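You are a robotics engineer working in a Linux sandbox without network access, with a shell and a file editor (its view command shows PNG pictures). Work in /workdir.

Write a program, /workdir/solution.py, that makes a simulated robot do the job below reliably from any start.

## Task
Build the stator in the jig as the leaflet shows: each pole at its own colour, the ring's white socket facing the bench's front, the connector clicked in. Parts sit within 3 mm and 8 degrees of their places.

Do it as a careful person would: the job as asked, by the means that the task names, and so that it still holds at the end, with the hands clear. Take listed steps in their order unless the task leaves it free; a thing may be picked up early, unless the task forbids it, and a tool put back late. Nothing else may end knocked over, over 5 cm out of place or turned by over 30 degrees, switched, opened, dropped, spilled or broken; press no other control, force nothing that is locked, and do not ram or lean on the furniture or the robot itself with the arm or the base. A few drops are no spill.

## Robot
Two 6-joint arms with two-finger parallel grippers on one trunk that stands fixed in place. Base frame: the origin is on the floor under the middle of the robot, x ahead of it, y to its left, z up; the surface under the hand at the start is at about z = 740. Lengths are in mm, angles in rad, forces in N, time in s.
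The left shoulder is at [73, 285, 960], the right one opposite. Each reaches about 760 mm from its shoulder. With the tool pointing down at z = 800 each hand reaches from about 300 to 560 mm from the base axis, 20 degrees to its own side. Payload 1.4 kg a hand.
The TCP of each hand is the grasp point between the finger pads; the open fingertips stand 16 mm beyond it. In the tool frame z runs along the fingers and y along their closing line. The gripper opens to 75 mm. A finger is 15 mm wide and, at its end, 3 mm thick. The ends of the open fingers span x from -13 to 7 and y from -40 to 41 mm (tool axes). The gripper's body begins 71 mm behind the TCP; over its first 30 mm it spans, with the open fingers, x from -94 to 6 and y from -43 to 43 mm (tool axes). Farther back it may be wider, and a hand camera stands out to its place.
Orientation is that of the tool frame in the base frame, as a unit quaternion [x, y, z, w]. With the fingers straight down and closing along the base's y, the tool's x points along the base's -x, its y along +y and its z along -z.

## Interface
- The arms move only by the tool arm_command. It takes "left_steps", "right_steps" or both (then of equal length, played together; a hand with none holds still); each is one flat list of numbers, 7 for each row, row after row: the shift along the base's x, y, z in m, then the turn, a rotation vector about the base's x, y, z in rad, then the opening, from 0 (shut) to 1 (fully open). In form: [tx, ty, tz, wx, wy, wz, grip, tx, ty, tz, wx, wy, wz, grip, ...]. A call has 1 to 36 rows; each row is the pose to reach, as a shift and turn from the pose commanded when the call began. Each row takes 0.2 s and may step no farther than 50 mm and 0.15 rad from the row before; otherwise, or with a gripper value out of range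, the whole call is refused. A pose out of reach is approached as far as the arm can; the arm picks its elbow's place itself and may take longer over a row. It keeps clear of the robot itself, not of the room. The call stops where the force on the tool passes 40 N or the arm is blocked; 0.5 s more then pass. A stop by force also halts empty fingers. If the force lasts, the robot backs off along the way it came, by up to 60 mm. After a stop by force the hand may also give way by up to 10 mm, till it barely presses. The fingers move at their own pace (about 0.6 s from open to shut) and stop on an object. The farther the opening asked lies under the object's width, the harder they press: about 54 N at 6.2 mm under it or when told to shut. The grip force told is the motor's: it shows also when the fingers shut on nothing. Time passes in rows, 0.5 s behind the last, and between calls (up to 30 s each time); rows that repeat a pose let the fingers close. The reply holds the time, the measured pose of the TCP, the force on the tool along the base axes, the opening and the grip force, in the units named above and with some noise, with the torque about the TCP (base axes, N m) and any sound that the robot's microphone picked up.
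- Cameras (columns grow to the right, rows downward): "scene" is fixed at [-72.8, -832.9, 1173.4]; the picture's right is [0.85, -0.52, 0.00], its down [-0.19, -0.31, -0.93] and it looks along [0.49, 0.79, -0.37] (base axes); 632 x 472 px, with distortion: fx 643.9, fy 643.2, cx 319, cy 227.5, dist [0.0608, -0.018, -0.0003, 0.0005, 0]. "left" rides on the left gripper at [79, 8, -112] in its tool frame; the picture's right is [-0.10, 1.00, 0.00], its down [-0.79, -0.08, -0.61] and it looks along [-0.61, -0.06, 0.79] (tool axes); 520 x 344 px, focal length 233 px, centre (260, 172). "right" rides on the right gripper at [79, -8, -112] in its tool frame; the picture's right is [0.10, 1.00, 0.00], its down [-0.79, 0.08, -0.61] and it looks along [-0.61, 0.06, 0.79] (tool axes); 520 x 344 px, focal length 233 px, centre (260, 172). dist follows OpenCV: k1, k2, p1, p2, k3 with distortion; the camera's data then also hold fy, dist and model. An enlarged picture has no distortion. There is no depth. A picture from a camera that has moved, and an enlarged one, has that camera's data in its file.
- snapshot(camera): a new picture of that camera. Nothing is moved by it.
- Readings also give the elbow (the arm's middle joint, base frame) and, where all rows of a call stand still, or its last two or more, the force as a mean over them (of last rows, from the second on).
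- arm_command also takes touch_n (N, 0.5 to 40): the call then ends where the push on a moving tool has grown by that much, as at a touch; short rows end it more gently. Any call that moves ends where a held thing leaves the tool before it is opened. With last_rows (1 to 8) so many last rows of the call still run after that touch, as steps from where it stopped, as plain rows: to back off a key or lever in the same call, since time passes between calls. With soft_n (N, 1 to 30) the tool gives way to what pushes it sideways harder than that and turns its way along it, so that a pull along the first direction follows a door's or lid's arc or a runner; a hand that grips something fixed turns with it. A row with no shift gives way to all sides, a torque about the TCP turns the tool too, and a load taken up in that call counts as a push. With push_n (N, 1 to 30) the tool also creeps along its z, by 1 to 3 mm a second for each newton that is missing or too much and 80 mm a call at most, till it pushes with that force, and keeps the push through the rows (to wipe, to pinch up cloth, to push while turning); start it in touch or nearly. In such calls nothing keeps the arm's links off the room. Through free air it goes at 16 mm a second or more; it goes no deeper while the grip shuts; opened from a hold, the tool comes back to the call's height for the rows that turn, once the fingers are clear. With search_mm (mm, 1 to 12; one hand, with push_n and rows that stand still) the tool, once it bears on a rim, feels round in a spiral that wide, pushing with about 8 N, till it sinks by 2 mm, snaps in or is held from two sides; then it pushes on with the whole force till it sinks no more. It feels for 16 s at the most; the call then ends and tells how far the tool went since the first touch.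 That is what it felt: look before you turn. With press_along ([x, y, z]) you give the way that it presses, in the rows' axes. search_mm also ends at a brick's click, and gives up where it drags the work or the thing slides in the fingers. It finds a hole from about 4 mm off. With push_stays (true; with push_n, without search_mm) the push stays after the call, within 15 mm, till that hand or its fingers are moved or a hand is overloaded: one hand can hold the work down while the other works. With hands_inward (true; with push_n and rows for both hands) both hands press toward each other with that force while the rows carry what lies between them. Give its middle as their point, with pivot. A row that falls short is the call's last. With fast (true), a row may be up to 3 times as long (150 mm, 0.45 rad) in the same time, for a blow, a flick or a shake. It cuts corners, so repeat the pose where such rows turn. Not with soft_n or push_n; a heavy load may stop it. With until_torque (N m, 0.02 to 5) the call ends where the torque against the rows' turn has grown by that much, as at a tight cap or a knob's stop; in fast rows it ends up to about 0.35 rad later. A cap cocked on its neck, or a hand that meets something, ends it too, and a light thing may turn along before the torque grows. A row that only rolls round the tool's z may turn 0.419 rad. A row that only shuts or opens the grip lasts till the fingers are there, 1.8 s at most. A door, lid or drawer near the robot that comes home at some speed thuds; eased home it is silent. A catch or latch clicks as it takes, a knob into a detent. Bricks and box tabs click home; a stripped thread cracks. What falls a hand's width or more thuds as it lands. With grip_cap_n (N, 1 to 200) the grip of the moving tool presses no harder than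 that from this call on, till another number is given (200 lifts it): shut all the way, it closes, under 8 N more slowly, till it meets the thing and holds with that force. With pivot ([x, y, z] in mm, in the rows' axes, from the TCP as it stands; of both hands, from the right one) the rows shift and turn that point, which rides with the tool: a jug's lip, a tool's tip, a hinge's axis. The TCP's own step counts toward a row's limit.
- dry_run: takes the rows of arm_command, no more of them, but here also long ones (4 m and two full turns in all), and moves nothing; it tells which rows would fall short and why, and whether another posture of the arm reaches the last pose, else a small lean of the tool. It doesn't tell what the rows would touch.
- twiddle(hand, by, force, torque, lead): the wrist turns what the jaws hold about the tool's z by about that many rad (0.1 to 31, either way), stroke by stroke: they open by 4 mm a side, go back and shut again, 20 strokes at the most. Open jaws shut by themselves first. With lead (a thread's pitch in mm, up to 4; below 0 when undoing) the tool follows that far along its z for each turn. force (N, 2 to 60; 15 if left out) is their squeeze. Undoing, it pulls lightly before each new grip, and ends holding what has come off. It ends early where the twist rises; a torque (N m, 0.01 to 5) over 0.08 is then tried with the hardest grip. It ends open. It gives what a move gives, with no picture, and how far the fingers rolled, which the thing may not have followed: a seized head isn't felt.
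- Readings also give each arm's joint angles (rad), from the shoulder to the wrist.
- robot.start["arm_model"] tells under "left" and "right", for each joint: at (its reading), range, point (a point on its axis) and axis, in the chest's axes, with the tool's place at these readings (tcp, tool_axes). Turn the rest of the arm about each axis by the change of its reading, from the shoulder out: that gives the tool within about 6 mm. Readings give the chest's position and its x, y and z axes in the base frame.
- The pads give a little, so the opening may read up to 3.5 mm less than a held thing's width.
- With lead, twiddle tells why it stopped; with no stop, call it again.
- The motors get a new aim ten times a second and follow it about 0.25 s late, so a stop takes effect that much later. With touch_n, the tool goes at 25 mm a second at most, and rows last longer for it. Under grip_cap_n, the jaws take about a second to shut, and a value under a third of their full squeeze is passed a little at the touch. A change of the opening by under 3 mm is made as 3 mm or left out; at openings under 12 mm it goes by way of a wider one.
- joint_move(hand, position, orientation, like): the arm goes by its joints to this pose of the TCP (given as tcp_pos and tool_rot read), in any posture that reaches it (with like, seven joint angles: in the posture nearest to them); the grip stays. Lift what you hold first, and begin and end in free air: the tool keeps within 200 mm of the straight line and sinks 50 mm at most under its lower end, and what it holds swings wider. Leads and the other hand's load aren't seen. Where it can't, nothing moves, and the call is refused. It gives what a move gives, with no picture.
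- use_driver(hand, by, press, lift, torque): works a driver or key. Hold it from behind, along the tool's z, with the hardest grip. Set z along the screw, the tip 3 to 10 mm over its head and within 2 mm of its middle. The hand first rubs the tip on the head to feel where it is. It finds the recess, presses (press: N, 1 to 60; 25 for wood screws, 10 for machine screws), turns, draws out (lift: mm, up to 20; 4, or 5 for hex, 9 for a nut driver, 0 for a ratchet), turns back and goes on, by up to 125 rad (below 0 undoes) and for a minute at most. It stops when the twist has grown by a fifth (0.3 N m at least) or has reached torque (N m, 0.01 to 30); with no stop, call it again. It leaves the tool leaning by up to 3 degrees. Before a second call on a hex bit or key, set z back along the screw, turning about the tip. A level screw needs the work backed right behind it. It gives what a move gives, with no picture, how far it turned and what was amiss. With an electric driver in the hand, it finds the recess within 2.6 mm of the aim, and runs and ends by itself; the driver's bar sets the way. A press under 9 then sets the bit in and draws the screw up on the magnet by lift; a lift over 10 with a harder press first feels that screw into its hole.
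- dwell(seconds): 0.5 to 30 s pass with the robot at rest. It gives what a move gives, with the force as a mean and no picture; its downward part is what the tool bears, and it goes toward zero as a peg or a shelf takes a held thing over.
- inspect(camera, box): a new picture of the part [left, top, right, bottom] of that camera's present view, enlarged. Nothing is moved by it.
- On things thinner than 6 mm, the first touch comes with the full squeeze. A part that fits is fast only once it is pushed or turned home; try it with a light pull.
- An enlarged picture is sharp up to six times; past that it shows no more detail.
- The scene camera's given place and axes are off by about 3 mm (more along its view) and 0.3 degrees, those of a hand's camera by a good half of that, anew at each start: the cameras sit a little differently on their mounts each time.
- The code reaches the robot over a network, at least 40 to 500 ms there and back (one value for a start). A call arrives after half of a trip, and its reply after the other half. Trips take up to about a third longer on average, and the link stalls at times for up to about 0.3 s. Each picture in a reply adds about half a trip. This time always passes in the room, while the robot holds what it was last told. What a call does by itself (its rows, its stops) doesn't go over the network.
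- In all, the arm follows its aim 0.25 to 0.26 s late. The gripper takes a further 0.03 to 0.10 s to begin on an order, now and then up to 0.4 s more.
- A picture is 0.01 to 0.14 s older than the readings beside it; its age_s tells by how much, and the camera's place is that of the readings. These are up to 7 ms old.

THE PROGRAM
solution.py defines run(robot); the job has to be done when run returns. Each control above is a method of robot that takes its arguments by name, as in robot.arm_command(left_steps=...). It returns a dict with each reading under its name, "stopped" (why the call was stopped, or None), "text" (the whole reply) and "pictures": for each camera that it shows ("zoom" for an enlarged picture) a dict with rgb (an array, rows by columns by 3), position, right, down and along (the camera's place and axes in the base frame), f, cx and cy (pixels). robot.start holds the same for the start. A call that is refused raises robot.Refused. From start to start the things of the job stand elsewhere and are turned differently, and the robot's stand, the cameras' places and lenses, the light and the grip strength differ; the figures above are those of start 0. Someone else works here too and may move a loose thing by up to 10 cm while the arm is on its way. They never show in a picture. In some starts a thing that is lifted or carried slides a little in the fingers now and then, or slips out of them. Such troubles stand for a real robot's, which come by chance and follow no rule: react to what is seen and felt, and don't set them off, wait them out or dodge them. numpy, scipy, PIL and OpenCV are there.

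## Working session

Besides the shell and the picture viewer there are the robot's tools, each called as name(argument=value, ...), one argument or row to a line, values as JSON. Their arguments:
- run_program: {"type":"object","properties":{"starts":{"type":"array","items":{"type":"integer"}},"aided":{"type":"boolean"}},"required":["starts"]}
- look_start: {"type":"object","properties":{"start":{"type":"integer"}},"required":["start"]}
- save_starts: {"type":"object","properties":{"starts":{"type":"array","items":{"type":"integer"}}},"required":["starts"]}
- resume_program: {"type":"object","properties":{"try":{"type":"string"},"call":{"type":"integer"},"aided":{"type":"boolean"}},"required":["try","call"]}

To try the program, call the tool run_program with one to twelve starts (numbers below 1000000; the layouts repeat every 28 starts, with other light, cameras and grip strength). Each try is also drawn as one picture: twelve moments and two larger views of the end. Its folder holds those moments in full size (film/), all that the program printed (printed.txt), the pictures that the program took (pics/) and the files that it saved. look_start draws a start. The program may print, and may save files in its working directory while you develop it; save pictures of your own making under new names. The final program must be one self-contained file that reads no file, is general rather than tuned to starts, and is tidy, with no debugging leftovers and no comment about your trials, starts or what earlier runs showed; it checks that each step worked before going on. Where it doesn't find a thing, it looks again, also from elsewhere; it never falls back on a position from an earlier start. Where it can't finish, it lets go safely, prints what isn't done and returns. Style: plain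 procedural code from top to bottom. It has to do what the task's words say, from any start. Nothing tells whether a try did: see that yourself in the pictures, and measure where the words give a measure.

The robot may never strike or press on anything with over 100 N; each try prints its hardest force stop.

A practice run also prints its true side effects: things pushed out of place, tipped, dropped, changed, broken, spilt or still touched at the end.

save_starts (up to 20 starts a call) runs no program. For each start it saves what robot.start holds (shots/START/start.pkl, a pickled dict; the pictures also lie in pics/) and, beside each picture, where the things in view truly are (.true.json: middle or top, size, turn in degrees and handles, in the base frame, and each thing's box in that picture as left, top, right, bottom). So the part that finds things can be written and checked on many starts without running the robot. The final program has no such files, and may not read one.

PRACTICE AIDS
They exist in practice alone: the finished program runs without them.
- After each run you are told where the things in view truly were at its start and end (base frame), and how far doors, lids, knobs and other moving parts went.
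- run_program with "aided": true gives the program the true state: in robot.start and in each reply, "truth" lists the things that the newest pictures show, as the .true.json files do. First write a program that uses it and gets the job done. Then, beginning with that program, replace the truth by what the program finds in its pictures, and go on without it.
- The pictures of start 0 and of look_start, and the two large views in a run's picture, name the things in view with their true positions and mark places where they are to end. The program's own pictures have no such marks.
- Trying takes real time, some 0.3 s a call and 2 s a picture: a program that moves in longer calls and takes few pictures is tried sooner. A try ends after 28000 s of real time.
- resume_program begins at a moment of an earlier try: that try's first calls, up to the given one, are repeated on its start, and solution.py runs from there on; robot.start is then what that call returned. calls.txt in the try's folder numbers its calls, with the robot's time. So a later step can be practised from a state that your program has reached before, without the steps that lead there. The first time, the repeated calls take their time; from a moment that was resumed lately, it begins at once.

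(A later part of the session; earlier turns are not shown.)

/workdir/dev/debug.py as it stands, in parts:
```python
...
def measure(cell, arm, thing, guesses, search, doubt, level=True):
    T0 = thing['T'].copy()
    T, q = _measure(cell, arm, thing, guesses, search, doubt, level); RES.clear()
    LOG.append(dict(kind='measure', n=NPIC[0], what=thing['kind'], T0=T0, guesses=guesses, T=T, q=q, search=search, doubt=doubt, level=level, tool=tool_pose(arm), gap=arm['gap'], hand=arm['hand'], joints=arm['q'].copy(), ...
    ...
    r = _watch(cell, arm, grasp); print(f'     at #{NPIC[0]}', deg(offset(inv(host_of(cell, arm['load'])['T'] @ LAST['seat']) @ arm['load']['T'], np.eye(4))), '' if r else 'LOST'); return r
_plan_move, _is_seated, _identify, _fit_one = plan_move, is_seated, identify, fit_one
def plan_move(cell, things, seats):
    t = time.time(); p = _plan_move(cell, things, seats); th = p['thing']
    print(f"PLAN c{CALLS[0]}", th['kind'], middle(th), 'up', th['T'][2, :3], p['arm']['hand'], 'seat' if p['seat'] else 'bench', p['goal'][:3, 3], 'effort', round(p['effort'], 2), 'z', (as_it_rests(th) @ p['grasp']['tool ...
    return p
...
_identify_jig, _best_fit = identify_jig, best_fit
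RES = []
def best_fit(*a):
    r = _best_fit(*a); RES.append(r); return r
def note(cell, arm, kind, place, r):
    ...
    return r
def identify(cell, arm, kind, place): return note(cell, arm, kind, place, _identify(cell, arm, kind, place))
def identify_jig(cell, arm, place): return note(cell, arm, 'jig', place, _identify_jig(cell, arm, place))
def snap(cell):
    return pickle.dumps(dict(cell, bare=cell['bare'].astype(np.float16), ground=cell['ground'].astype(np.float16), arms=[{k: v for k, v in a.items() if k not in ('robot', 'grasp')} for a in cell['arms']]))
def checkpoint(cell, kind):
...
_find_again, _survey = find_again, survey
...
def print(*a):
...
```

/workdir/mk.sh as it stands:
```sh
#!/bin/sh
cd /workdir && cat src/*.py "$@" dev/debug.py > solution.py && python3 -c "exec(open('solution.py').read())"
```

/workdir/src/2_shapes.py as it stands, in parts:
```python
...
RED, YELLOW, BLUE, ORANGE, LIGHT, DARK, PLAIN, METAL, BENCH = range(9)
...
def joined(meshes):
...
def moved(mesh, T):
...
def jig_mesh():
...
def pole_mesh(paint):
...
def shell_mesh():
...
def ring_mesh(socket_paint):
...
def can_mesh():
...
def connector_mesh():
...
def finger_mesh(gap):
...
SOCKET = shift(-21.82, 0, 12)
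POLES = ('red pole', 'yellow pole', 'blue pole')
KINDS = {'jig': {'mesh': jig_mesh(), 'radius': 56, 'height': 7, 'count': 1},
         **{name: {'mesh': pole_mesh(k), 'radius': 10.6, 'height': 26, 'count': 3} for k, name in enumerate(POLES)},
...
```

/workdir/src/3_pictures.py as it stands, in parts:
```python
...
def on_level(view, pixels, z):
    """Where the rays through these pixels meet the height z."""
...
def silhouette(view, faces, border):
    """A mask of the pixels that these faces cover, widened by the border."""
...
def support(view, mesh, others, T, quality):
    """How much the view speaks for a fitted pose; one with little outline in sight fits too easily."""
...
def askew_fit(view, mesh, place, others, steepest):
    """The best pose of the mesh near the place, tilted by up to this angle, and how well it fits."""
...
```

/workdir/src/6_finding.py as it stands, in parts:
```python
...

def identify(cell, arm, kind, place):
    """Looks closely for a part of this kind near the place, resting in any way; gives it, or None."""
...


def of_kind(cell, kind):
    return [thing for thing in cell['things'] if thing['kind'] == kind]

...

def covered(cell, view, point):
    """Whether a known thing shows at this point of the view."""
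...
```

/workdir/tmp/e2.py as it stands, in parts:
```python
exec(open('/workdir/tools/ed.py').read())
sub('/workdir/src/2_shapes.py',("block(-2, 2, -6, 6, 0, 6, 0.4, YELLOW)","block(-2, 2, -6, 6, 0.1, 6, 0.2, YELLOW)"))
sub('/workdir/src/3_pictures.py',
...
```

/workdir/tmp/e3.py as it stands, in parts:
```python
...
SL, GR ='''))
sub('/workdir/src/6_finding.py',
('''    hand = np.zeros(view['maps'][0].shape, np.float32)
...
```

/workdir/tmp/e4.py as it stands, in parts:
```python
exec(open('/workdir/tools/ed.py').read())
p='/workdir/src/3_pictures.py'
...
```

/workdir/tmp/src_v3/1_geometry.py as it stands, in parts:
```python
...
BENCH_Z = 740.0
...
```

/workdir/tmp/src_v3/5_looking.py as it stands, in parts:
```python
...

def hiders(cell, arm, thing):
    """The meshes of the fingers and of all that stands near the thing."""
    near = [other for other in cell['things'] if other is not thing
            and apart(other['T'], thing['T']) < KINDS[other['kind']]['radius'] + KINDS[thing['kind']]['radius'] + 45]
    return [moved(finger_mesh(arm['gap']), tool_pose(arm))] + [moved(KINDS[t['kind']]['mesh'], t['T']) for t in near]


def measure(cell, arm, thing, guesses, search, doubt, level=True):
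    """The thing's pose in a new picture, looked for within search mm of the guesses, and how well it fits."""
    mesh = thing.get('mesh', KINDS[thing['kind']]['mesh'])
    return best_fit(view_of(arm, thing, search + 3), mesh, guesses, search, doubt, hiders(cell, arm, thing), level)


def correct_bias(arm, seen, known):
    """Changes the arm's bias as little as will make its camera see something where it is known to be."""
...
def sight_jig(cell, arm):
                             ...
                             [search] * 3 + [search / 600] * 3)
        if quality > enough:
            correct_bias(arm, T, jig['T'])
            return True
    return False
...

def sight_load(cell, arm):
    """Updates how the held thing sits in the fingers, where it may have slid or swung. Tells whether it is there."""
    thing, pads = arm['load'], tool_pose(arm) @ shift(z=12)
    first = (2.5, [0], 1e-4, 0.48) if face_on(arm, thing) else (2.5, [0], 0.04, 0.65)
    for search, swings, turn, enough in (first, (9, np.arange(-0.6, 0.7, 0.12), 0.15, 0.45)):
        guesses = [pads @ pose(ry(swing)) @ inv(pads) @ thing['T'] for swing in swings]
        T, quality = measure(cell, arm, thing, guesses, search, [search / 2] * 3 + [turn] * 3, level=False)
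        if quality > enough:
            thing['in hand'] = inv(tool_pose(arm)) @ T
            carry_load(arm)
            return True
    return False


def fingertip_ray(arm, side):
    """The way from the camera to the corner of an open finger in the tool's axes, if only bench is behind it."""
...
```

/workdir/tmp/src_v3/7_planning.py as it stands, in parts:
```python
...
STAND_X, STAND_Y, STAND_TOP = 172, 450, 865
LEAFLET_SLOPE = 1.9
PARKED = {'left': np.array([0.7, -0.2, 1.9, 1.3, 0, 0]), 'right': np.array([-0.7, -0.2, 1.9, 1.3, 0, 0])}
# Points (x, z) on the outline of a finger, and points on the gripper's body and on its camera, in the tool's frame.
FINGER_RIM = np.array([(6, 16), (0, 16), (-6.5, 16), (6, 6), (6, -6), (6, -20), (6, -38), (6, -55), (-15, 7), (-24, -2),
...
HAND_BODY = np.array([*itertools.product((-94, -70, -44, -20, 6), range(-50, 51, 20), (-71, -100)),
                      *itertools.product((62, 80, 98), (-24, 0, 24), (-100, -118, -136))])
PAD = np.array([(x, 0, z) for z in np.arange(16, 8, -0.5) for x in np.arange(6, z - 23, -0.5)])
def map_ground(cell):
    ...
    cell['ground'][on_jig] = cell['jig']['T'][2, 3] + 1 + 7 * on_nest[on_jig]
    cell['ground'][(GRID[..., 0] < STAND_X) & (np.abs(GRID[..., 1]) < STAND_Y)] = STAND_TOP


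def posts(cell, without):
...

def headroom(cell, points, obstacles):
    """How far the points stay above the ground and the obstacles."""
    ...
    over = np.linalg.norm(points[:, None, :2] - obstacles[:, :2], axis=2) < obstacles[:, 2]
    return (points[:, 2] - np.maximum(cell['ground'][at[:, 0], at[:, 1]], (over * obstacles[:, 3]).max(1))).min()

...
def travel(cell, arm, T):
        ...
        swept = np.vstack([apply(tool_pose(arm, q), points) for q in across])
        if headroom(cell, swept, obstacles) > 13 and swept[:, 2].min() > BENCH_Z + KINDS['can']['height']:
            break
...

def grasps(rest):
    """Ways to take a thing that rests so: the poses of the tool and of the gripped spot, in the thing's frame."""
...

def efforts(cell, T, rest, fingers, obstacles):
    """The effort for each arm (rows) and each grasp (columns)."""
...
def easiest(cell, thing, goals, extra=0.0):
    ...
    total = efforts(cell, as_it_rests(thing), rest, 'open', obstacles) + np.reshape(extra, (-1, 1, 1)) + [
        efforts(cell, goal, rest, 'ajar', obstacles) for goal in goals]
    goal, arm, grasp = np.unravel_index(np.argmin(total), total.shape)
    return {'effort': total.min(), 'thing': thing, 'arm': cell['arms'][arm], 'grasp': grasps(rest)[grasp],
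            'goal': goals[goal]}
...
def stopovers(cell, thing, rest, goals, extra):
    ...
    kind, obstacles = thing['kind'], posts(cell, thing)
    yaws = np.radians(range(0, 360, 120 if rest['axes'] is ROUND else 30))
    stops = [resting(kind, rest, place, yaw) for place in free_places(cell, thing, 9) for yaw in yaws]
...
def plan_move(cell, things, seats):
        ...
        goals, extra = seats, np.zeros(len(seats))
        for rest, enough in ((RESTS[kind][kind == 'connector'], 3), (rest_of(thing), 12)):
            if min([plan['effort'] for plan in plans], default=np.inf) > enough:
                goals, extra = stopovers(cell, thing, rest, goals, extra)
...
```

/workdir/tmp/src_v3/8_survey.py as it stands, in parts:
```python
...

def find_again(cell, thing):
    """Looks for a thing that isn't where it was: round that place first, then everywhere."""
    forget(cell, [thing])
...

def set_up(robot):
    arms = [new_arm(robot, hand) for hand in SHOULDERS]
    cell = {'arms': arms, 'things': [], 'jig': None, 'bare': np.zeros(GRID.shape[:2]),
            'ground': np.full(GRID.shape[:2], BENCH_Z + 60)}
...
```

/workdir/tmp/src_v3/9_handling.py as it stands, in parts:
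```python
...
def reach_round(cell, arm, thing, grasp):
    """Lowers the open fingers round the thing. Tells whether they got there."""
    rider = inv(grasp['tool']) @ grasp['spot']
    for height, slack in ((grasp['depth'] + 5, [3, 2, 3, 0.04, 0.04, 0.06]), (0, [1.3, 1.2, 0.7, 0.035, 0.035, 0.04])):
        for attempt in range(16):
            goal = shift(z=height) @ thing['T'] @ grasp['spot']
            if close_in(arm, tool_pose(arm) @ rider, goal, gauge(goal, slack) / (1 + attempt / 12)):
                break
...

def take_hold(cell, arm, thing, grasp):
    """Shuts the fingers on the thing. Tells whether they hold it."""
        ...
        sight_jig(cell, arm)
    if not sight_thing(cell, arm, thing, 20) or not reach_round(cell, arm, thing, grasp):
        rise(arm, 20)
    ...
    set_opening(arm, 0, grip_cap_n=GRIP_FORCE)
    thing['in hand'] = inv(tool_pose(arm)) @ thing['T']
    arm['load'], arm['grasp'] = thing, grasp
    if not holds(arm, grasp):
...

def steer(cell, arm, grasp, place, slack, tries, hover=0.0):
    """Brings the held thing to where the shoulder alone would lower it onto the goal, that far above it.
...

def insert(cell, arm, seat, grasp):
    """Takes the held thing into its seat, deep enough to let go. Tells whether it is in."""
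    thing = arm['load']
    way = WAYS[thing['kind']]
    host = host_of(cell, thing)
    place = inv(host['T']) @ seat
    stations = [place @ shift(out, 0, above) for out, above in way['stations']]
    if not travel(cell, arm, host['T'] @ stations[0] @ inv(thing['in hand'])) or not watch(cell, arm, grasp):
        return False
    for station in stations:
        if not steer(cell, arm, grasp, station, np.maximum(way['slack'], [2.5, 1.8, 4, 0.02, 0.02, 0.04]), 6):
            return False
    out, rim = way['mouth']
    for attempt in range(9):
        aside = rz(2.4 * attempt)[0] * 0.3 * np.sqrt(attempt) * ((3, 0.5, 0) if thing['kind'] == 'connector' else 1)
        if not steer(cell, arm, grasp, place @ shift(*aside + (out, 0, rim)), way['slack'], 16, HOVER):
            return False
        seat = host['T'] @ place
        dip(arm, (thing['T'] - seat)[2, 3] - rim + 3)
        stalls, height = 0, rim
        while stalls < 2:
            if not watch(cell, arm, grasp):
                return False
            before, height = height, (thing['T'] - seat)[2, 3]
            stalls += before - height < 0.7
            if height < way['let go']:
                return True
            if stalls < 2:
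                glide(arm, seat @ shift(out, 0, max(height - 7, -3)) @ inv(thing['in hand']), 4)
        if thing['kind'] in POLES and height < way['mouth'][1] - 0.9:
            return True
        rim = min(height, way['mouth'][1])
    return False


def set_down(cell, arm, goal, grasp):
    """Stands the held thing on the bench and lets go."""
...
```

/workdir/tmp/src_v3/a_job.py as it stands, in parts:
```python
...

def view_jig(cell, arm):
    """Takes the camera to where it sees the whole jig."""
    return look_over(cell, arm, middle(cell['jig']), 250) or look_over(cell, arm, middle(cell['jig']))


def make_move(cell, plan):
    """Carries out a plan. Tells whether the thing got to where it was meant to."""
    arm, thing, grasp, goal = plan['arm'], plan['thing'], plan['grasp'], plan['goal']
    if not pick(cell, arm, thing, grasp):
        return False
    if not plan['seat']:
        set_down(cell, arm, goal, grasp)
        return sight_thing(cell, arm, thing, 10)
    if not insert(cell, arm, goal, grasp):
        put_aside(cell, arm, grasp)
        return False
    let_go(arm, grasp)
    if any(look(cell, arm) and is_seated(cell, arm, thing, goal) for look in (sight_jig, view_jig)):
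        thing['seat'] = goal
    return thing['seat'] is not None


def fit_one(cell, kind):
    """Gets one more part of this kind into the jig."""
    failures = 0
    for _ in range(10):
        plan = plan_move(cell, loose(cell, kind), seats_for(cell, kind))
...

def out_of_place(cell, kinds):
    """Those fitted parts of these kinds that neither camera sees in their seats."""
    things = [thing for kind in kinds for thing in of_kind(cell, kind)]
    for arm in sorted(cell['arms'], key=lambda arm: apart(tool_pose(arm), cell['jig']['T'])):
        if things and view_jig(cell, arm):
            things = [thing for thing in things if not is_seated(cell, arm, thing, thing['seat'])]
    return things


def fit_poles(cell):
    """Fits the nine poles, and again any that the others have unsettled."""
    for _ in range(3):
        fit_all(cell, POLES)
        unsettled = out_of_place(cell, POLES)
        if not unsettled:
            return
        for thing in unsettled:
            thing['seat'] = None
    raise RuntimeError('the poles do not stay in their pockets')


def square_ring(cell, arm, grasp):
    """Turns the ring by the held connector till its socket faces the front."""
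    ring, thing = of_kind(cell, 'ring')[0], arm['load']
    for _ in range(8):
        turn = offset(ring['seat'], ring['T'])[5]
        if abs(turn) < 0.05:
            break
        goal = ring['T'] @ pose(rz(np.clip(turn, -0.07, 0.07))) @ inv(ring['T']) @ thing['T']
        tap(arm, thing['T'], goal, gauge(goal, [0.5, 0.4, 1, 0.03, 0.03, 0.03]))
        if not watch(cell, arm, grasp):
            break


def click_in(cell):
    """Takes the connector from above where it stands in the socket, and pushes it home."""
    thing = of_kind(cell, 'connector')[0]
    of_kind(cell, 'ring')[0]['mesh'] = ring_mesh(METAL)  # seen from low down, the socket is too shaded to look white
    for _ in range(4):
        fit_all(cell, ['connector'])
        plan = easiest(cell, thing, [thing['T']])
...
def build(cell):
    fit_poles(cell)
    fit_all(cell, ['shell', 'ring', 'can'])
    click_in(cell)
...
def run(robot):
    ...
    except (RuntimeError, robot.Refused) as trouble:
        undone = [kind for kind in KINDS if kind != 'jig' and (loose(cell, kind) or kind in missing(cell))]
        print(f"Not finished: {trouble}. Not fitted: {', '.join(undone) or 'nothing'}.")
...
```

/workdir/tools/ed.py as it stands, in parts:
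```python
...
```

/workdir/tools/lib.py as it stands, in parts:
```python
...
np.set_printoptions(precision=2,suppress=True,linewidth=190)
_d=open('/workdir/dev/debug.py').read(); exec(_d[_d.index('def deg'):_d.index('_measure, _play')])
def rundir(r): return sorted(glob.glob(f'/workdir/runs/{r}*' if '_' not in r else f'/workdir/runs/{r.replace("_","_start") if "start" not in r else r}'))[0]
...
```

```bash
cd /workdir && cat > tmp/e5.py <<'E'
exec(open('/workdir/tools/ed.py').read())
p='/workdir/src/2_shapes.py'
cut(p,"KINDS = {",None,'''ORDER = POLES + ('shell', 'ring', 'can', 'connector')
# turns: in how many ways round its axis a thing looks the same.
KINDS = {name: dict(zip(('mesh', 'radius', 'height', 'count', 'turns'), facts)) for name, *facts in (
    ('jig', jig_mesh(), 56, 7, 1, 1),
    *((name, pole_mesh(paint), 10.6, 26, 3, 1) for paint, name in enumerate(POLES)),
    ('shell', shell_mesh(), 30.5, 23, 1, 12),
    ('ring', ring_mesh(LIGHT), 27.5, 12, 1, 1),
    ('can', can_mesh(), 12.5, 38, 1, 72),
    ('connector', connector_mesh(), 9.6, 20, 1, 2))}


def rest_way(up, *grips, raised=0):
    """One way for a thing to rest, in its own axes. Each grip is (axes, point, depth, width): the fingers close along
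    one of the axes and reach to this depth under the point. All grips but the first are spare ones."""
    return {'up': up, 'grips': grips, 'raised': raised}


def lying_pole(up, axis, point, depth, width):
    return rest_way((*up, 0), ([(*axis, 0)], (*point, 19), depth, width), ([UP], (*point, 13), depth, 26))


ROUND, ALONG_X, ALONG_Y = [rz(a)[0] for a in np.radians(range(0, 180, 15))], [(1, 0, 0)], [(0, 1, 0)]
SIDE_TO_CORNER = [([(-0.341, 0.94 * s, 0)], (2.54, -1.06 * s, 26), 9, 17) for s in (1, -1)]
LYING_POLE = ([lying_pole((0.341, 0.94 * s), (0.986, -0.168 * s), (0.2, 4.6 * s), 8, 15) for s in (1, -1)]
              + [lying_pole((-0.986, 0.168 * s), (0.168 * s, 0.986), (-3, 1.4 * s), 8.7, 17) for s in (1, -1)]
              + [lying_pole((1, 0), (0, 1), (7, 0), 9, 18)])
RESTS = {'jig': [rest_way(UP, raised=-1)],
         **{name: [rest_way(UP, (ALONG_X, (-0.2, 0, 26), depth, 14.4), *SIDE_TO_CORNER)] + LYING_POLE
            for name, depth in zip(POLES, (8, 5, 5))},
         'shell': [rest_way(UP, (ROUND, (0, 0, 23), 12, 61))],
         'ring': [rest_way(UP, (ROUND, (0, 0, 12), 7.5, 55))],
         'can': [rest_way(UP, (ROUND, (0, 0, 38), 8, 25)), rest_way((0.993, 0, 0.12), (ALONG_Y, (5, 0, 27.6), 11, 31))],
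         'connector': [rest_way(UP, (ALONG_Y, (0, 0, 20), 9, 17), (ALONG_X, (0, 0, 20), 7, 9), raised=4),
                       rest_way((1, 0, 0), (ALONG_Y, (4.5, 0, 17), 7.2, 17), ([UP], (4.5, 0, 10), 7.2, 20)),
                       rest_way((0, 1, 0), (ALONG_X, (0, 8.5, 14), 11, 9), ([UP], (0, 8.5, 10), 11, 20))]}


''')

p='/workdir/src/5_looking.py'
cut(p,"def hiders","def correct_bias",'''def hiders(cell, arm, thing):
    """The meshes of the fingers and of all that stands near the thing."""
    near = [other for other in cell['things'] if other is not thing
            and apart(other['T'], thing['T']) < KINDS[other['kind']]['radius'] + KINDS[thing['kind']]['radius'] + 45]
    return [moved(finger_mesh(arm['gap']), tool_pose(arm))] + [moved(KINDS[t['kind']]['mesh'], t['T']) for t in near]


def measure(cell, arm, thing, guesses, search, doubt, **options):
    """The thing's pose in a new picture, looked for within search mm of the guesses, and how well it fits."""
    mesh = thing.get('mesh', KINDS[thing['kind']]['mesh'])
    return best_fit(view_of(arm, thing, search + 3), mesh, guesses, search, doubt, hiders(cell, arm, thing), **options)


''')
cut(p,"def sight_load","def fingertip_ray",'''def sight_load(cell, arm):
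    """Updates how the held thing sits in the fingers, where it may have slid or swung. Tells whether it is there."""
    thing, pads = arm['load'], tool_pose(arm) @ shift(z=12)
    for search, swings, turn, enough in ((2.5, [0], 0.04, 0.62), (9, np.arange(-5, 6) * 0.12, 0.15, 0.45)):
        guesses = [pads @ pose(ry(swing)) @ inv(pads) @ thing['T'] for swing in sorted(swings, key=abs)]
        doubt = [search / 2] * 3 + [1e-4 if face_on(arm, thing) else turn] * 3
        T, quality = measure(cell, arm, thing, guesses, search, doubt, level=False, favour=1.2)
        if quality > (0.45 if near(T, thing['T'], [0.5] * 3 + [0.015] * 3) and thing['watched'] else enough):
            thing['in hand'], thing['watched'] = inv(tool_pose(arm)) @ T, True
            carry_load(arm)
            return True
    return False


''')
sub(p,("""        if quality > (0.45 if near(T, thing['T'], [0.5] * 3 + [0.015] * 3) and thing['watched'] else enough):
            thing['in hand'], thing['watched'] = inv(tool_pose(arm)) @ T, True
""","""        if quality > enough:
            thing['in hand'] = inv(tool_pose(arm)) @ T
"""))

p='/workdir/src/6_finding.py'
cut(p,"def identify(cell","def of_kind",'''def new_thing(kind, T):
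    """A loose thing at this pose, or at the like one that is nearest to a way of resting."""
    turns = KINDS[kind]['turns']
    poses = [T @ pose(rz(2 * np.pi * k / turns)) for k in range(turns)]
    return {'kind': kind, 'seat': None, 'T': max(poses, key=lambda T: max(T[2, :3] @ rest['up'] for rest in RESTS[kind]))}


def identify(cell, arm, kind, place, askew=False):
    """Looks closely for a part of this kind near the place, resting in any way or askew; gives it, or None."""
    view, mesh = close_view(arm, place, KINDS[kind]['radius'] + 22), KINDS[kind]['mesh']
    others, found = hiders(cell, arm, {'kind': kind, 'T': shift(*place)}), []
    for rest in [] if askew else RESTS[kind]:
        turns = 1 if kind in ('shell', 'can') and rest['up'] is UP else 20 if kind == 'ring' else 14
        guesses = [resting(kind, rest, place, yaw) for yaw in np.arange(turns) * 2 * np.pi / turns]
        found.append(best_fit(view, mesh, guesses, 14, [10, 10, 3, 0.03, 0.03, 0.3], others))
        if found[-1][1] > 0.75 and kind != 'connector':
            break
    if askew or (0.42 < max(quality for _, quality in found) < 0.7 and kind not in ('shell', 'can')):
        found.append(askew_fit(view, mesh, place, others, 0.6 if kind in ('shell', 'ring') else 2.0))
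    T, quality = max(found, key=lambda one: support(view, mesh, others, *one))
    return new_thing(kind, T) if quality > 0.55 else None


''')
cut(p,"def covered",None,'''def covered(things, view, point):
    """Whether one of the things shows at this point of the view."""
    ray = point - view['T'][:3, 3]
    for thing in things:
        kind = KINDS[thing['kind']]
        axis = apply(thing['T'], np.outer([0.15, 0.5, 0.9], UP * kind['height'])) - view['T'][:3, 3]
        if np.linalg.norm(np.cross(axis, ray), axis=1).min() < (kind['radius'] + 5) * np.linalg.norm(ray):
            return True
    return False


def missing(cell):
    return [kind for kind in KINDS if len(of_kind(cell, kind)) < KINDS[kind]['count']]


def add_thing(cell, thing):
    """Adds a thing to the known ones, unless it is one of them. Tells whether it was new."""
    new = thing and not any(near(thing['T'], other['T'], [20] * 3 + [0.3] * 3) for other in of_kind(cell, thing['kind']))
    if new:
        cell['things'].append(thing)
    return bool(new)


def find_missing(cell, arm, view):
    """Adds to the known things those missing ones that the view shows on the bench."""
    for kind in missing(cell):
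        misses = 0
        for place in likely_places(arm, view, kind):
            if misses < 2 and kind in missing(cell) and not covered(cell['things'], view, place):
                misses += not add_thing(cell, identify(cell, arm, kind, place))


def stray_places(cell, view, paint):
    """The points where the view shows most of this paint that no known thing accounts for."""
    known = joined([moved(KINDS[thing['kind']]['mesh'], thing['T']) for thing in cell['things']])
    stray = view['maps'][paint] * (1 - silhouette(view, known['faces'][known['paints'] == paint], 3))
    stray = cv2.GaussianBlur(stray, (0, 0), 9)
    peaks = np.argwhere((stray == cv2.dilate(stray, np.ones((61, 61)))) & (stray > 0.15))
    places = [on_level(view, at[::-1], BENCH_Z + 32) for at in sorted(map(tuple, peaks), key=lambda at: -stray[at])]
    beside = [thing for thing in cell['things'] if not on_jig(cell, thing)]
    return [place for place in places if not covered(beside, view, place)][:2]


def find_strays(cell, arm):
    """Adds to the known things those missing ones that lie anyhow on the jig or against it."""
    view = close_view(arm, middle(cell['jig']), 80)
    for kind in missing(cell):
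        places = [apply(cell['jig']['T'], 32 * UP)]
        if kind in POLES or kind == 'connector':
            places = stray_places(cell, view, POLES.index(kind) if kind in POLES else ORANGE)
        for place, nearer in itertools.product(places, (0, -0.09, 0.11)):
            if kind in missing(cell):
                add_thing(cell, identify(cell, arm, kind, place + nearer * (view['T'][:3, 3] - place), askew=True))


''')

p='/workdir/src/7_planning.py'
sub(p,
("# Points (x, z) on the outline of a finger, and points on the gripper's body and on its camera, in the tool's frame.",
 "# In the tool's frame: points (x, z) on the outline of a finger; points on the gripper's body, on its camera, and on the\n# camera's line of sight to the fingertips."),
("(-100, -118, -136))])","(-100, -118, -136)),\n                      *np.linspace((20, 0, -16), (60, 0, -80), 6)])"),
("= STAND_TOP\n","= STAND_TOP\n    cell['wide ground'] = cv2.dilate(cell['ground'], np.ones((BERTH + 1,) * 2))\n"),
("LEAFLET_SLOPE = 1.9\n","LEAFLET_SLOPE, BERTH = 1.9, 12\n"),
('''def headroom(cell, points, obstacles):''','''def headroom(ground, points, obstacles):'''),
("np.maximum(cell['ground'][at[:, 0], at[:, 1]],","np.maximum(ground[at[:, 0], at[:, 1]],"),
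("headroom(cell, swept","headroom(cell['ground'], swept"),
)
cut(p,"def grasps","def efforts",'''def grasp_of(rest, grip, axis, lean):
    """The poses of the tool and of the gripped spot in the thing's frame, and the room that the hand takes."""
    _, point, depth, width = grip
    y = axis / np.linalg.norm(axis)
    x = np.cross(rest['up'], y) / np.linalg.norm(np.cross(rest['up'], y))
    spot = pose(np.array([x, y, np.cross(x, y)]).T, point)
    pad = PAD @ ry(lean).T
    tip = pad[:, 2].max()
    tool = spot @ pose(ry(lean), (-pad[pad[:, 2] > tip - min(depth, 7), 0].mean(), 0, depth - tip))
    gap = min(width + 14, FULL_GAP)
    return {'tool': tool, 'spot': spot, 'width': width, 'depth': depth, 'gap': gap, 'rest': rest,
            'spare': grip is not rest['grips'][0], 'body': apply(tool, HAND_BODY),
            'open': apply(tool, hand_points(gap)), 'ajar': apply(tool, hand_points(width + 7))}


def grasps(rest):
    """All ways to take a thing that rests so."""
    if 'grasps' not in rest:
        rest['grasps'] = [grasp_of(rest, grip, side * np.array(axis), lean) for grip in rest['grips']
                          for axis, side, lean in itertools.product(grip[0], (1, -1), np.radians(range(-50, 36, 5)))]
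    return rest['grasps']


def effort(cell, arm, T, grasp, fingers, obstacles):
    """How awkward this grasp is on a thing at pose T; infinite if it can't be done."""
    tool = T @ grasp['tool']
    q = joints_for(arm, tool)
    if not within_reach(q, 0.1) or not within_reach(joints_for(arm, shift(z=35) @ tool), 0.06):
        return np.inf
    if headroom(cell['ground'], apply(T, grasp[fingers]), obstacles) < 0:
        return np.inf
    cramped = headroom(cell['wide ground'], apply(T, grasp['body']), obstacles + [0, 0, BERTH, 0]) < 0
    unfit = grasp['spare'] and on_jig(cell, {'T': T})
    return ((np.arccos(min(-tool[2, 2], 1)) / 0.5) ** 2 + (0.8 / (q[2] - STRAIGHT_ELBOW)) ** 4 + (q[5] / 2.4) ** 4
            + 8 * cramped + 12 * unfit)


def mistrust(cell, arm, grasp):
    """An added effort for a grasp that is like those that have just failed."""
    return sum(1.5 * (abs(tool[:3, 1] @ grasp['tool'][:3, 1]) > 0.9)
               + 1.5 * (hand == arm['hand']) * np.exp(-np.sum((offset(tool, grasp['tool'])[3:] / 0.3) ** 2))
               for hand, tool in cell['failed'])


''')
sub(p,
("        efforts(cell, goal, rest, 'ajar', obstacles) for goal in goals]\n",
 "        efforts(cell, goal, rest, 'ajar', obstacles) for goal in goals]\n    total += [[mistrust(cell, arm, grasp) for grasp in grasps(rest)] for arm in cell['arms']]\n"),
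("rest['axes'] is ROUND","rest['grips'][0][0] is ROUND"),
("""        for rest, enough in ((RESTS[kind][kind == 'connector'], 3), (rest_of(thing), 12)):
            if min(""","""        for rest, enough in ((RESTS[kind][kind == 'connector'], 3), (rest_of(thing), 12)):
            if not rest['raised'] and min("""))

p='/workdir/src/8_survey.py'
cut(p,"def find_again","def set_up",'''def view_jig(cell, arm):
    """Takes the camera to where it sees the whole jig."""
    return look_over(cell, arm, middle(cell['jig']), 250) or look_over(cell, arm, middle(cell['jig']))


def nearest_arms(cell, thing):
    return sorted(cell['arms'], key=lambda arm: apart(tool_pose(arm), thing['T']))


def find_again(cell, things):
    """Looks for things that aren't where they were: round the first one's place, on the jig, then everywhere."""
    forget(cell, things)
    for arm in nearest_arms(cell, things[0]):
        for aside in (0, 0), (75, 0), (-50, 50), (-20, -80):
            if missing(cell):
                look_over(cell, arm, np.clip(middle(things[0])[:2] + aside, (280, -480), (620, 480)))
        if missing(cell) and view_jig(cell, arm):
            find_strays(cell, arm)
    if missing(cell):
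        survey(cell)
    map_ground(cell)


''')
sub(p,("'jig': None, 'bare'","'jig': None, 'failed': [], 'bare'"))

p='/workdir/src/9_handling.py'
sub(p,
("gauge(goal, slack) / (1 + attempt / 12)):","gauge(goal, slack + attempt * easing)):"),
("    rider = inv(grasp['tool']) @ grasp['spot']\n","    rider, easing = inv(grasp['tool']) @ grasp['spot'], np.array([0.12, 0.1, 0.16, 0.003, 0.003, 0.003])\n"),
("not sight_thing(cell, arm, thing, 20)","not sight_thing(cell, arm, thing, 24)"),
("""    thing['in hand'] = inv(tool_pose(arm)) @ thing['T']
""","""    thing['in hand'] = centred(arm, thing, grasp)
"""),
('''def take_hold(''','''def centred(arm, thing, grasp):
    """The thing's pose in the hand once the fingers have pushed it to their middle, and square to them."""
    spot = inv(grasp['tool']) @ grasp['spot']
    kept = [1, 0, 1, 0, 1, thing['kind'] != 'connector']
    return nudged(spot, offset(inv(tool_pose(arm)) @ thing['T'] @ grasp['spot'], spot) * kept) @ inv(grasp['spot'])


def take_hold('''),
)
cut(p,"def steer","def dip",'''def steer(cell, arm, grasp, place, slack, hover=0.0):
    """Brings the held thing to where the shoulder alone would lower it onto the goal, that far above it.
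    Tells whether it got there."""
    for attempt in range(20):
        now, goal = arm['load']['T'], host_of(cell, arm['load'])['T'] @ place
        slant = levers(arm, now)[:, 1]
        slant /= slant[2]
        shear = np.eye(6)
        shear[:, 2] = 2 * shear[:, 2] - slant
        if close_in(arm, now, nudged(goal, hover * slant), gauge(goal, slack) @ shear / (1 + attempt / 14)):
            return True
        if not watch(cell, arm, grasp):
            break
    return False


''')
cut(p,"def insert","def set_down",'''def insert(cell, arm, seat, grasp):
    """Takes the held thing into its seat, deep enough to let go. Tells whether it is in."""
    thing = arm['load']
    way, host, plug = WAYS[thing['kind']], host_of(cell, thing), thing['kind'] == 'connector'
    place = inv(host['T']) @ seat
    stations = [place @ shift(out, 0, above) for out, above in way['stations']]
    if not travel(cell, arm, host['T'] @ stations[0] @ inv(thing['in hand'])) or not watch(cell, arm, grasp):
        return False
    roughly = np.maximum(way['slack'], [2.5, 1.8, 4, 0.02, 0.02, 0.04])
    if not all(steer(cell, arm, grasp, station, roughly) for station in stations):
        return False
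    out, rim = way['mouth']
    for attempt in range(9 if plug else 5):
        aside = rz(2.4 * attempt)[0] * 0.3 * np.sqrt(attempt) * ((3, 0.5, 0) if plug else 1)
        if not steer(cell, arm, grasp, place @ shift(*aside + (out, 0, rim)), way['slack'], HOVER):
            return False
        seat = host['T'] @ place
        dip(arm, (thing['T'] - seat)[2, 3] - rim + 3)
        stalls, height = 0, rim
        while stalls < 2:
            if not watch(cell, arm, grasp):
                return False
            before, height = height, (thing['T'] - seat)[2, 3]
            stalls += before - height < 0.7
            astray = not near(thing['T'], seat, [3, 2.4 if height < rim - 1 else 1.8, 99, 0.1, 0.1, 0.2])
            if astray and not plug:
                break
            if height < way['let go'] or (stalls == 2 and thing['kind'] in POLES and height < way['mouth'][1] - 0.9):
                return True
            if stalls < 2:
                glide(arm, seat @ shift(out, 0, max(height - 7, -3)) @ inv(thing['in hand']), 4)
        rim = np.clip(height, way['mouth'][1] - 1 if astray else 0, way['mouth'][1])
    return False


''')

p='/workdir/src/a_job.py'
cut(p,"def view_jig","def make_move","")
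cut(p,"def fit_one","def square_ring",'''def out_of_place(cell, kinds):
    """Those fitted parts of these kinds that neither camera sees in their seats."""
    things = [thing for kind in kinds for thing in of_kind(cell, kind) if thing['seat'] is not None]
    for arm in nearest_arms(cell, cell['jig']):
        if things and view_jig(cell, arm):
            things = [thing for thing in things if not is_seated(cell, arm, thing, thing['seat'])]
    return things


def track_down(cell, things):
    """Finds things again; those that turn out to sit in a seat count as fitted."""
    find_again(cell, things)
    for thing in [thing for kind in ORDER for thing in loose(cell, kind) if on_jig(cell, thing)]:
        slack = [2.2, 2.2, 2, 0.07, 0.07, 4 if thing['kind'] in ('shell', 'can') else 0.1]
        thing['seat'] = next((seat for seat in seats_for(cell, thing['kind']) if near(thing['T'], seat, slack)), None)


def take_stock(cell, plan):
    """After a move that failed, finds out where its part is and what else has moved."""
    arm, thing = plan['arm'], plan['thing']
    cell['failed'].append((arm['hand'], plan['grasp']['tool']))
    lost = [] if not on_jig(cell, thing) and sight_thing(cell, arm, thing, 10) else [thing]
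    if thing['kind'] in POLES or (thing['kind'] == 'shell' and not lost):
        lost += out_of_place(cell, POLES)
    if lost:
        track_down(cell, lost)
    if len(cell['failed']) % 2 == 0:
        forget(cell, [thing for thing in cell['things'] if not on_jig(cell, thing)])
        survey(cell)


def fit_all(cell, kinds):
    """Fits the parts of these kinds in their order, but first any that lies about on the jig."""
    for _ in range(60):
        things = [thing for kind in kinds for thing in loose(cell, kind)]
        if not things:
            return
        things = [thing for thing in things if on_jig(cell, thing)][-1:] or loose(cell, things[0]['kind'])
        plan = plan_move(cell, things, seats_for(cell, things[0]['kind']))
        if len(cell['failed']) >= (9 if np.isfinite(plan['effort']) else 4):
            break
        if np.isinf(plan['effort']) or not make_move(cell, plan):
            take_stock(cell, plan)
        elif plan['seat']:
            cell['failed'] = []
    raise RuntimeError(f"the {things[0]['kind']} could not be fitted")


def fit_poles(cell):
    """Fits the nine poles, and again any that the others have unsettled."""
    for _ in range(3):
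        fit_all(cell, POLES)
        unsettled = out_of_place(cell, POLES)
        if not unsettled:
            return
        track_down(cell, unsettled)
    raise RuntimeError('the poles do not stay in their pockets')


''')
sub(p,("fit_all(cell, ['shell', 'ring', 'can'])","fit_all(cell, ORDER[:-1])"),
("[kind for kind in KINDS if kind != 'jig' and (loose(cell, kind) or kind in missing(cell))]","[kind for kind in ORDER if loose(cell, kind) or kind in missing(cell)]"))

p='/workdir/dev/debug.py'
sub(p,("def measure(cell, arm, thing, guesses, search, doubt, level=True):","def measure(cell, arm, thing, guesses, search, doubt, level=True, **o):"),
("search, doubt, level); RES","search, doubt, level=level, **o); RES"),
("_plan_move, _is_seated, _identify, _fit_one = plan_move, is_seated, identify, fit_one","_plan_move, _is_seated, _identify, _askew_fit = plan_move, is_seated, identify, askew_fit"),
("    t = time.time(); p = _plan_move","    checkpoint(cell, things[0]['kind']); t = time.time(); p = _plan_move"),
("'seat' if p['seat'] else 'bench',","('seat' if p['seat'] else 'bench') + '*' * p['grasp']['spare'],"),
("def best_fit(*a):\n    r = _best_fit(*a); RES.append(r); return r","def best_fit(*a, **o):\n    r = _best_fit(*a, **o); RES.append(r); return r\ndef askew_fit(*a):\n    r = _askew_fit(*a); RES.append(r); print('    askew', round(r[1], 2), r[0][:3, 3], r[0][:3, 2]); return r"),
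("def identify(cell, arm, kind, place): return note(cell, arm, kind, place, _identify(cell, arm, kind, place))","def identify(cell, arm, kind, place, **o): return note(cell, arm, kind, place, _identify(cell, arm, kind, place, **o))"),
("def fit_one(cell, kind):\n    checkpoint(cell, kind)\n    return _fit_one(cell, kind)\n",""),
("def find_again(cell, thing):\n    print(f'FIND c{CALLS[0]} again', thing['kind'], middle(thing)); _find_again(cell, thing); print(f'FIND c{CALLS[0]} found', middle(cell['things'][-1]), cell['things'][-1]['T'][2, :3])",
 "def find_again(cell, things):\n    print(f'FIND c{CALLS[0]} again', *[x for t in things for x in (t['kind'], middle(t))]); _find_again(cell, things); print(f'FIND c{CALLS[0]} found', *[x for t in cell['things'][-len(things):] for x in (middle(t), t['T'][2, :3])])"),
("ground=cell['ground'].astype(np.float16),","ground=cell['ground'].astype(np.float16), **{'wide ground': cell['wide ground'].astype(np.float16)},"))
E
python3 tmp/e5.py && ./mk.sh && cat > tmp/p2.py <<'E'
exec(open('/workdir/tools/lib.py').read())
for r,i in (('023_7',-1),('023_2',-1),('023_4',-1),('023_12',-1),('023_10',-1),('023_10',0),('023_10',7),('023_10',-4),('023_10',-3),('023_10',-2)):
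    S=states(r); e=S[i]; cell=tocell(e); kind=e['next']; cell['failed']=[]; map_ground(cell)
    for kind in [kind]+(['connector'] if r in ('023_7','023_4','023_12') else []):
        seats=seats_for(cell,kind)
        if kind=='connector' and loose(cell,'ring'): seats=[seats_for(cell,'ring')[0]@SOCKET@pose(rz(t),2.4*UP) for t in (0,np.pi)]
        t=time.time(); p=plan_move(cell,loose(cell,kind),seats); th=p['thing']
        print(r,kind,middle(th),p['arm']['hand'],p['seat'],'spare' if p['grasp']['spare'] else '',p['goal'][:3,3],round(p['effort'],2),(as_it_rests(th)@p['grasp']['tool'])[:3,2],(p['goal']@p['grasp']['tool'])[:3,2],round(time.time()-t,1))
E
python3 tmp/p2.py
```

```text
023_7 red pole [595.47  87.65 751.64] left False spare [448. 114. 740.] 7.89 [ 0.38 -0.32 -0.87] [ 0.32 -0.38 -0.87] 5.5
023_7 connector [ 542.46 -219.06  753.04] right True  [482.43  17.62 794.4 ] 2.26 [ 0.42 -0.02 -0.91] [ 0.42 -0.02 -0.91] 0.1
023_2 connector [ 600.08 -218.44  744.78] right False spare [ 407.   -148.66  744.5 ] 10.69 [ 0.42 -0.02 -0.91] [ 0.37  0.21 -0.91] 3.5
023_4 yellow pole [443.84 102.97 752.72] left False spare [376.  98. 740.] 3.92 [ 0.  0. -1.] [ 0.  0. -1.] 11.9
023_4 connector [ 513.47 -213.42  754.11] right True  [429.59  16.63 794.4 ] 0.99 [ 0.17  0.01 -0.98] [ 0.17  0.01 -0.98] 0.0
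023_12 yellow pole [549.91  38.66 752.57] left False spare [374. -30. 740.] 6.61 [ 0.41 -0.11 -0.91] [ 0.27 -0.32 -0.91] 11.0
023_12 connector [ 535.23 -294.15  746.17] right False  [ 501.   -240.66  744.5 ] 8.69 [ 0.15 -0.08 -0.98] [ 0.09 -0.15 -0.98] 3.6
023_10 connector [ 516.63 -345.3   744.89] right False  [ 481.   -279.34  744.5 ] 8.34 [ 0.08 -0.04 -1.  ] [ 0.04  0.08 -1.  ] 3.5
023_10 red pole [364.75 -61.36 753.02] right True  [ 477.73 -126.48  754.  ] 0.33 [ 0.  0. -1.] [ 0.  0. -1.] 0.2
023_10 blue pole [396.59 126.87 752.2 ] left False  [386. 102. 740.] 3.84 [ 0.07 -0.05 -1.  ] [ 0.08  0.04 -1.  ] 9.5
023_10 shell [ 332.32 -145.21  748.16] right True  [ 497.81 -124.81  761.  ] 0.46 [ 0.  0. -1.] [ 0.  0. -1.] 1.1
023_10 ring [ 310.65 -240.13  742.15] right True  [ 497.81 -124.81  780.  ] 0.43 [ 0.  0. -1.] [ 0.  0. -1.] 0.2
023_10 can [ 449.28 -429.84  759.06] right True  [ 497.81 -124.81  766.  ] 0.56 [ 0.  0. -1.] [ 0.  0. -1.] 1.1
```

```bash
cd /workdir && python3 - <<'E'
exec(open('/workdir/tools/ed.py').read())
sub('/workdir/src/9_handling.py',("kept = [1, 0, 1, 0, 1, thing['kind'] != 'connector']","kept = [1, 0, 1, 1, 1, 1] if thing['kind'] == 'ring' else [1, 0, 1, 0, 1, 0]"))
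E
./mk.sh
```

```text
(no output)
```

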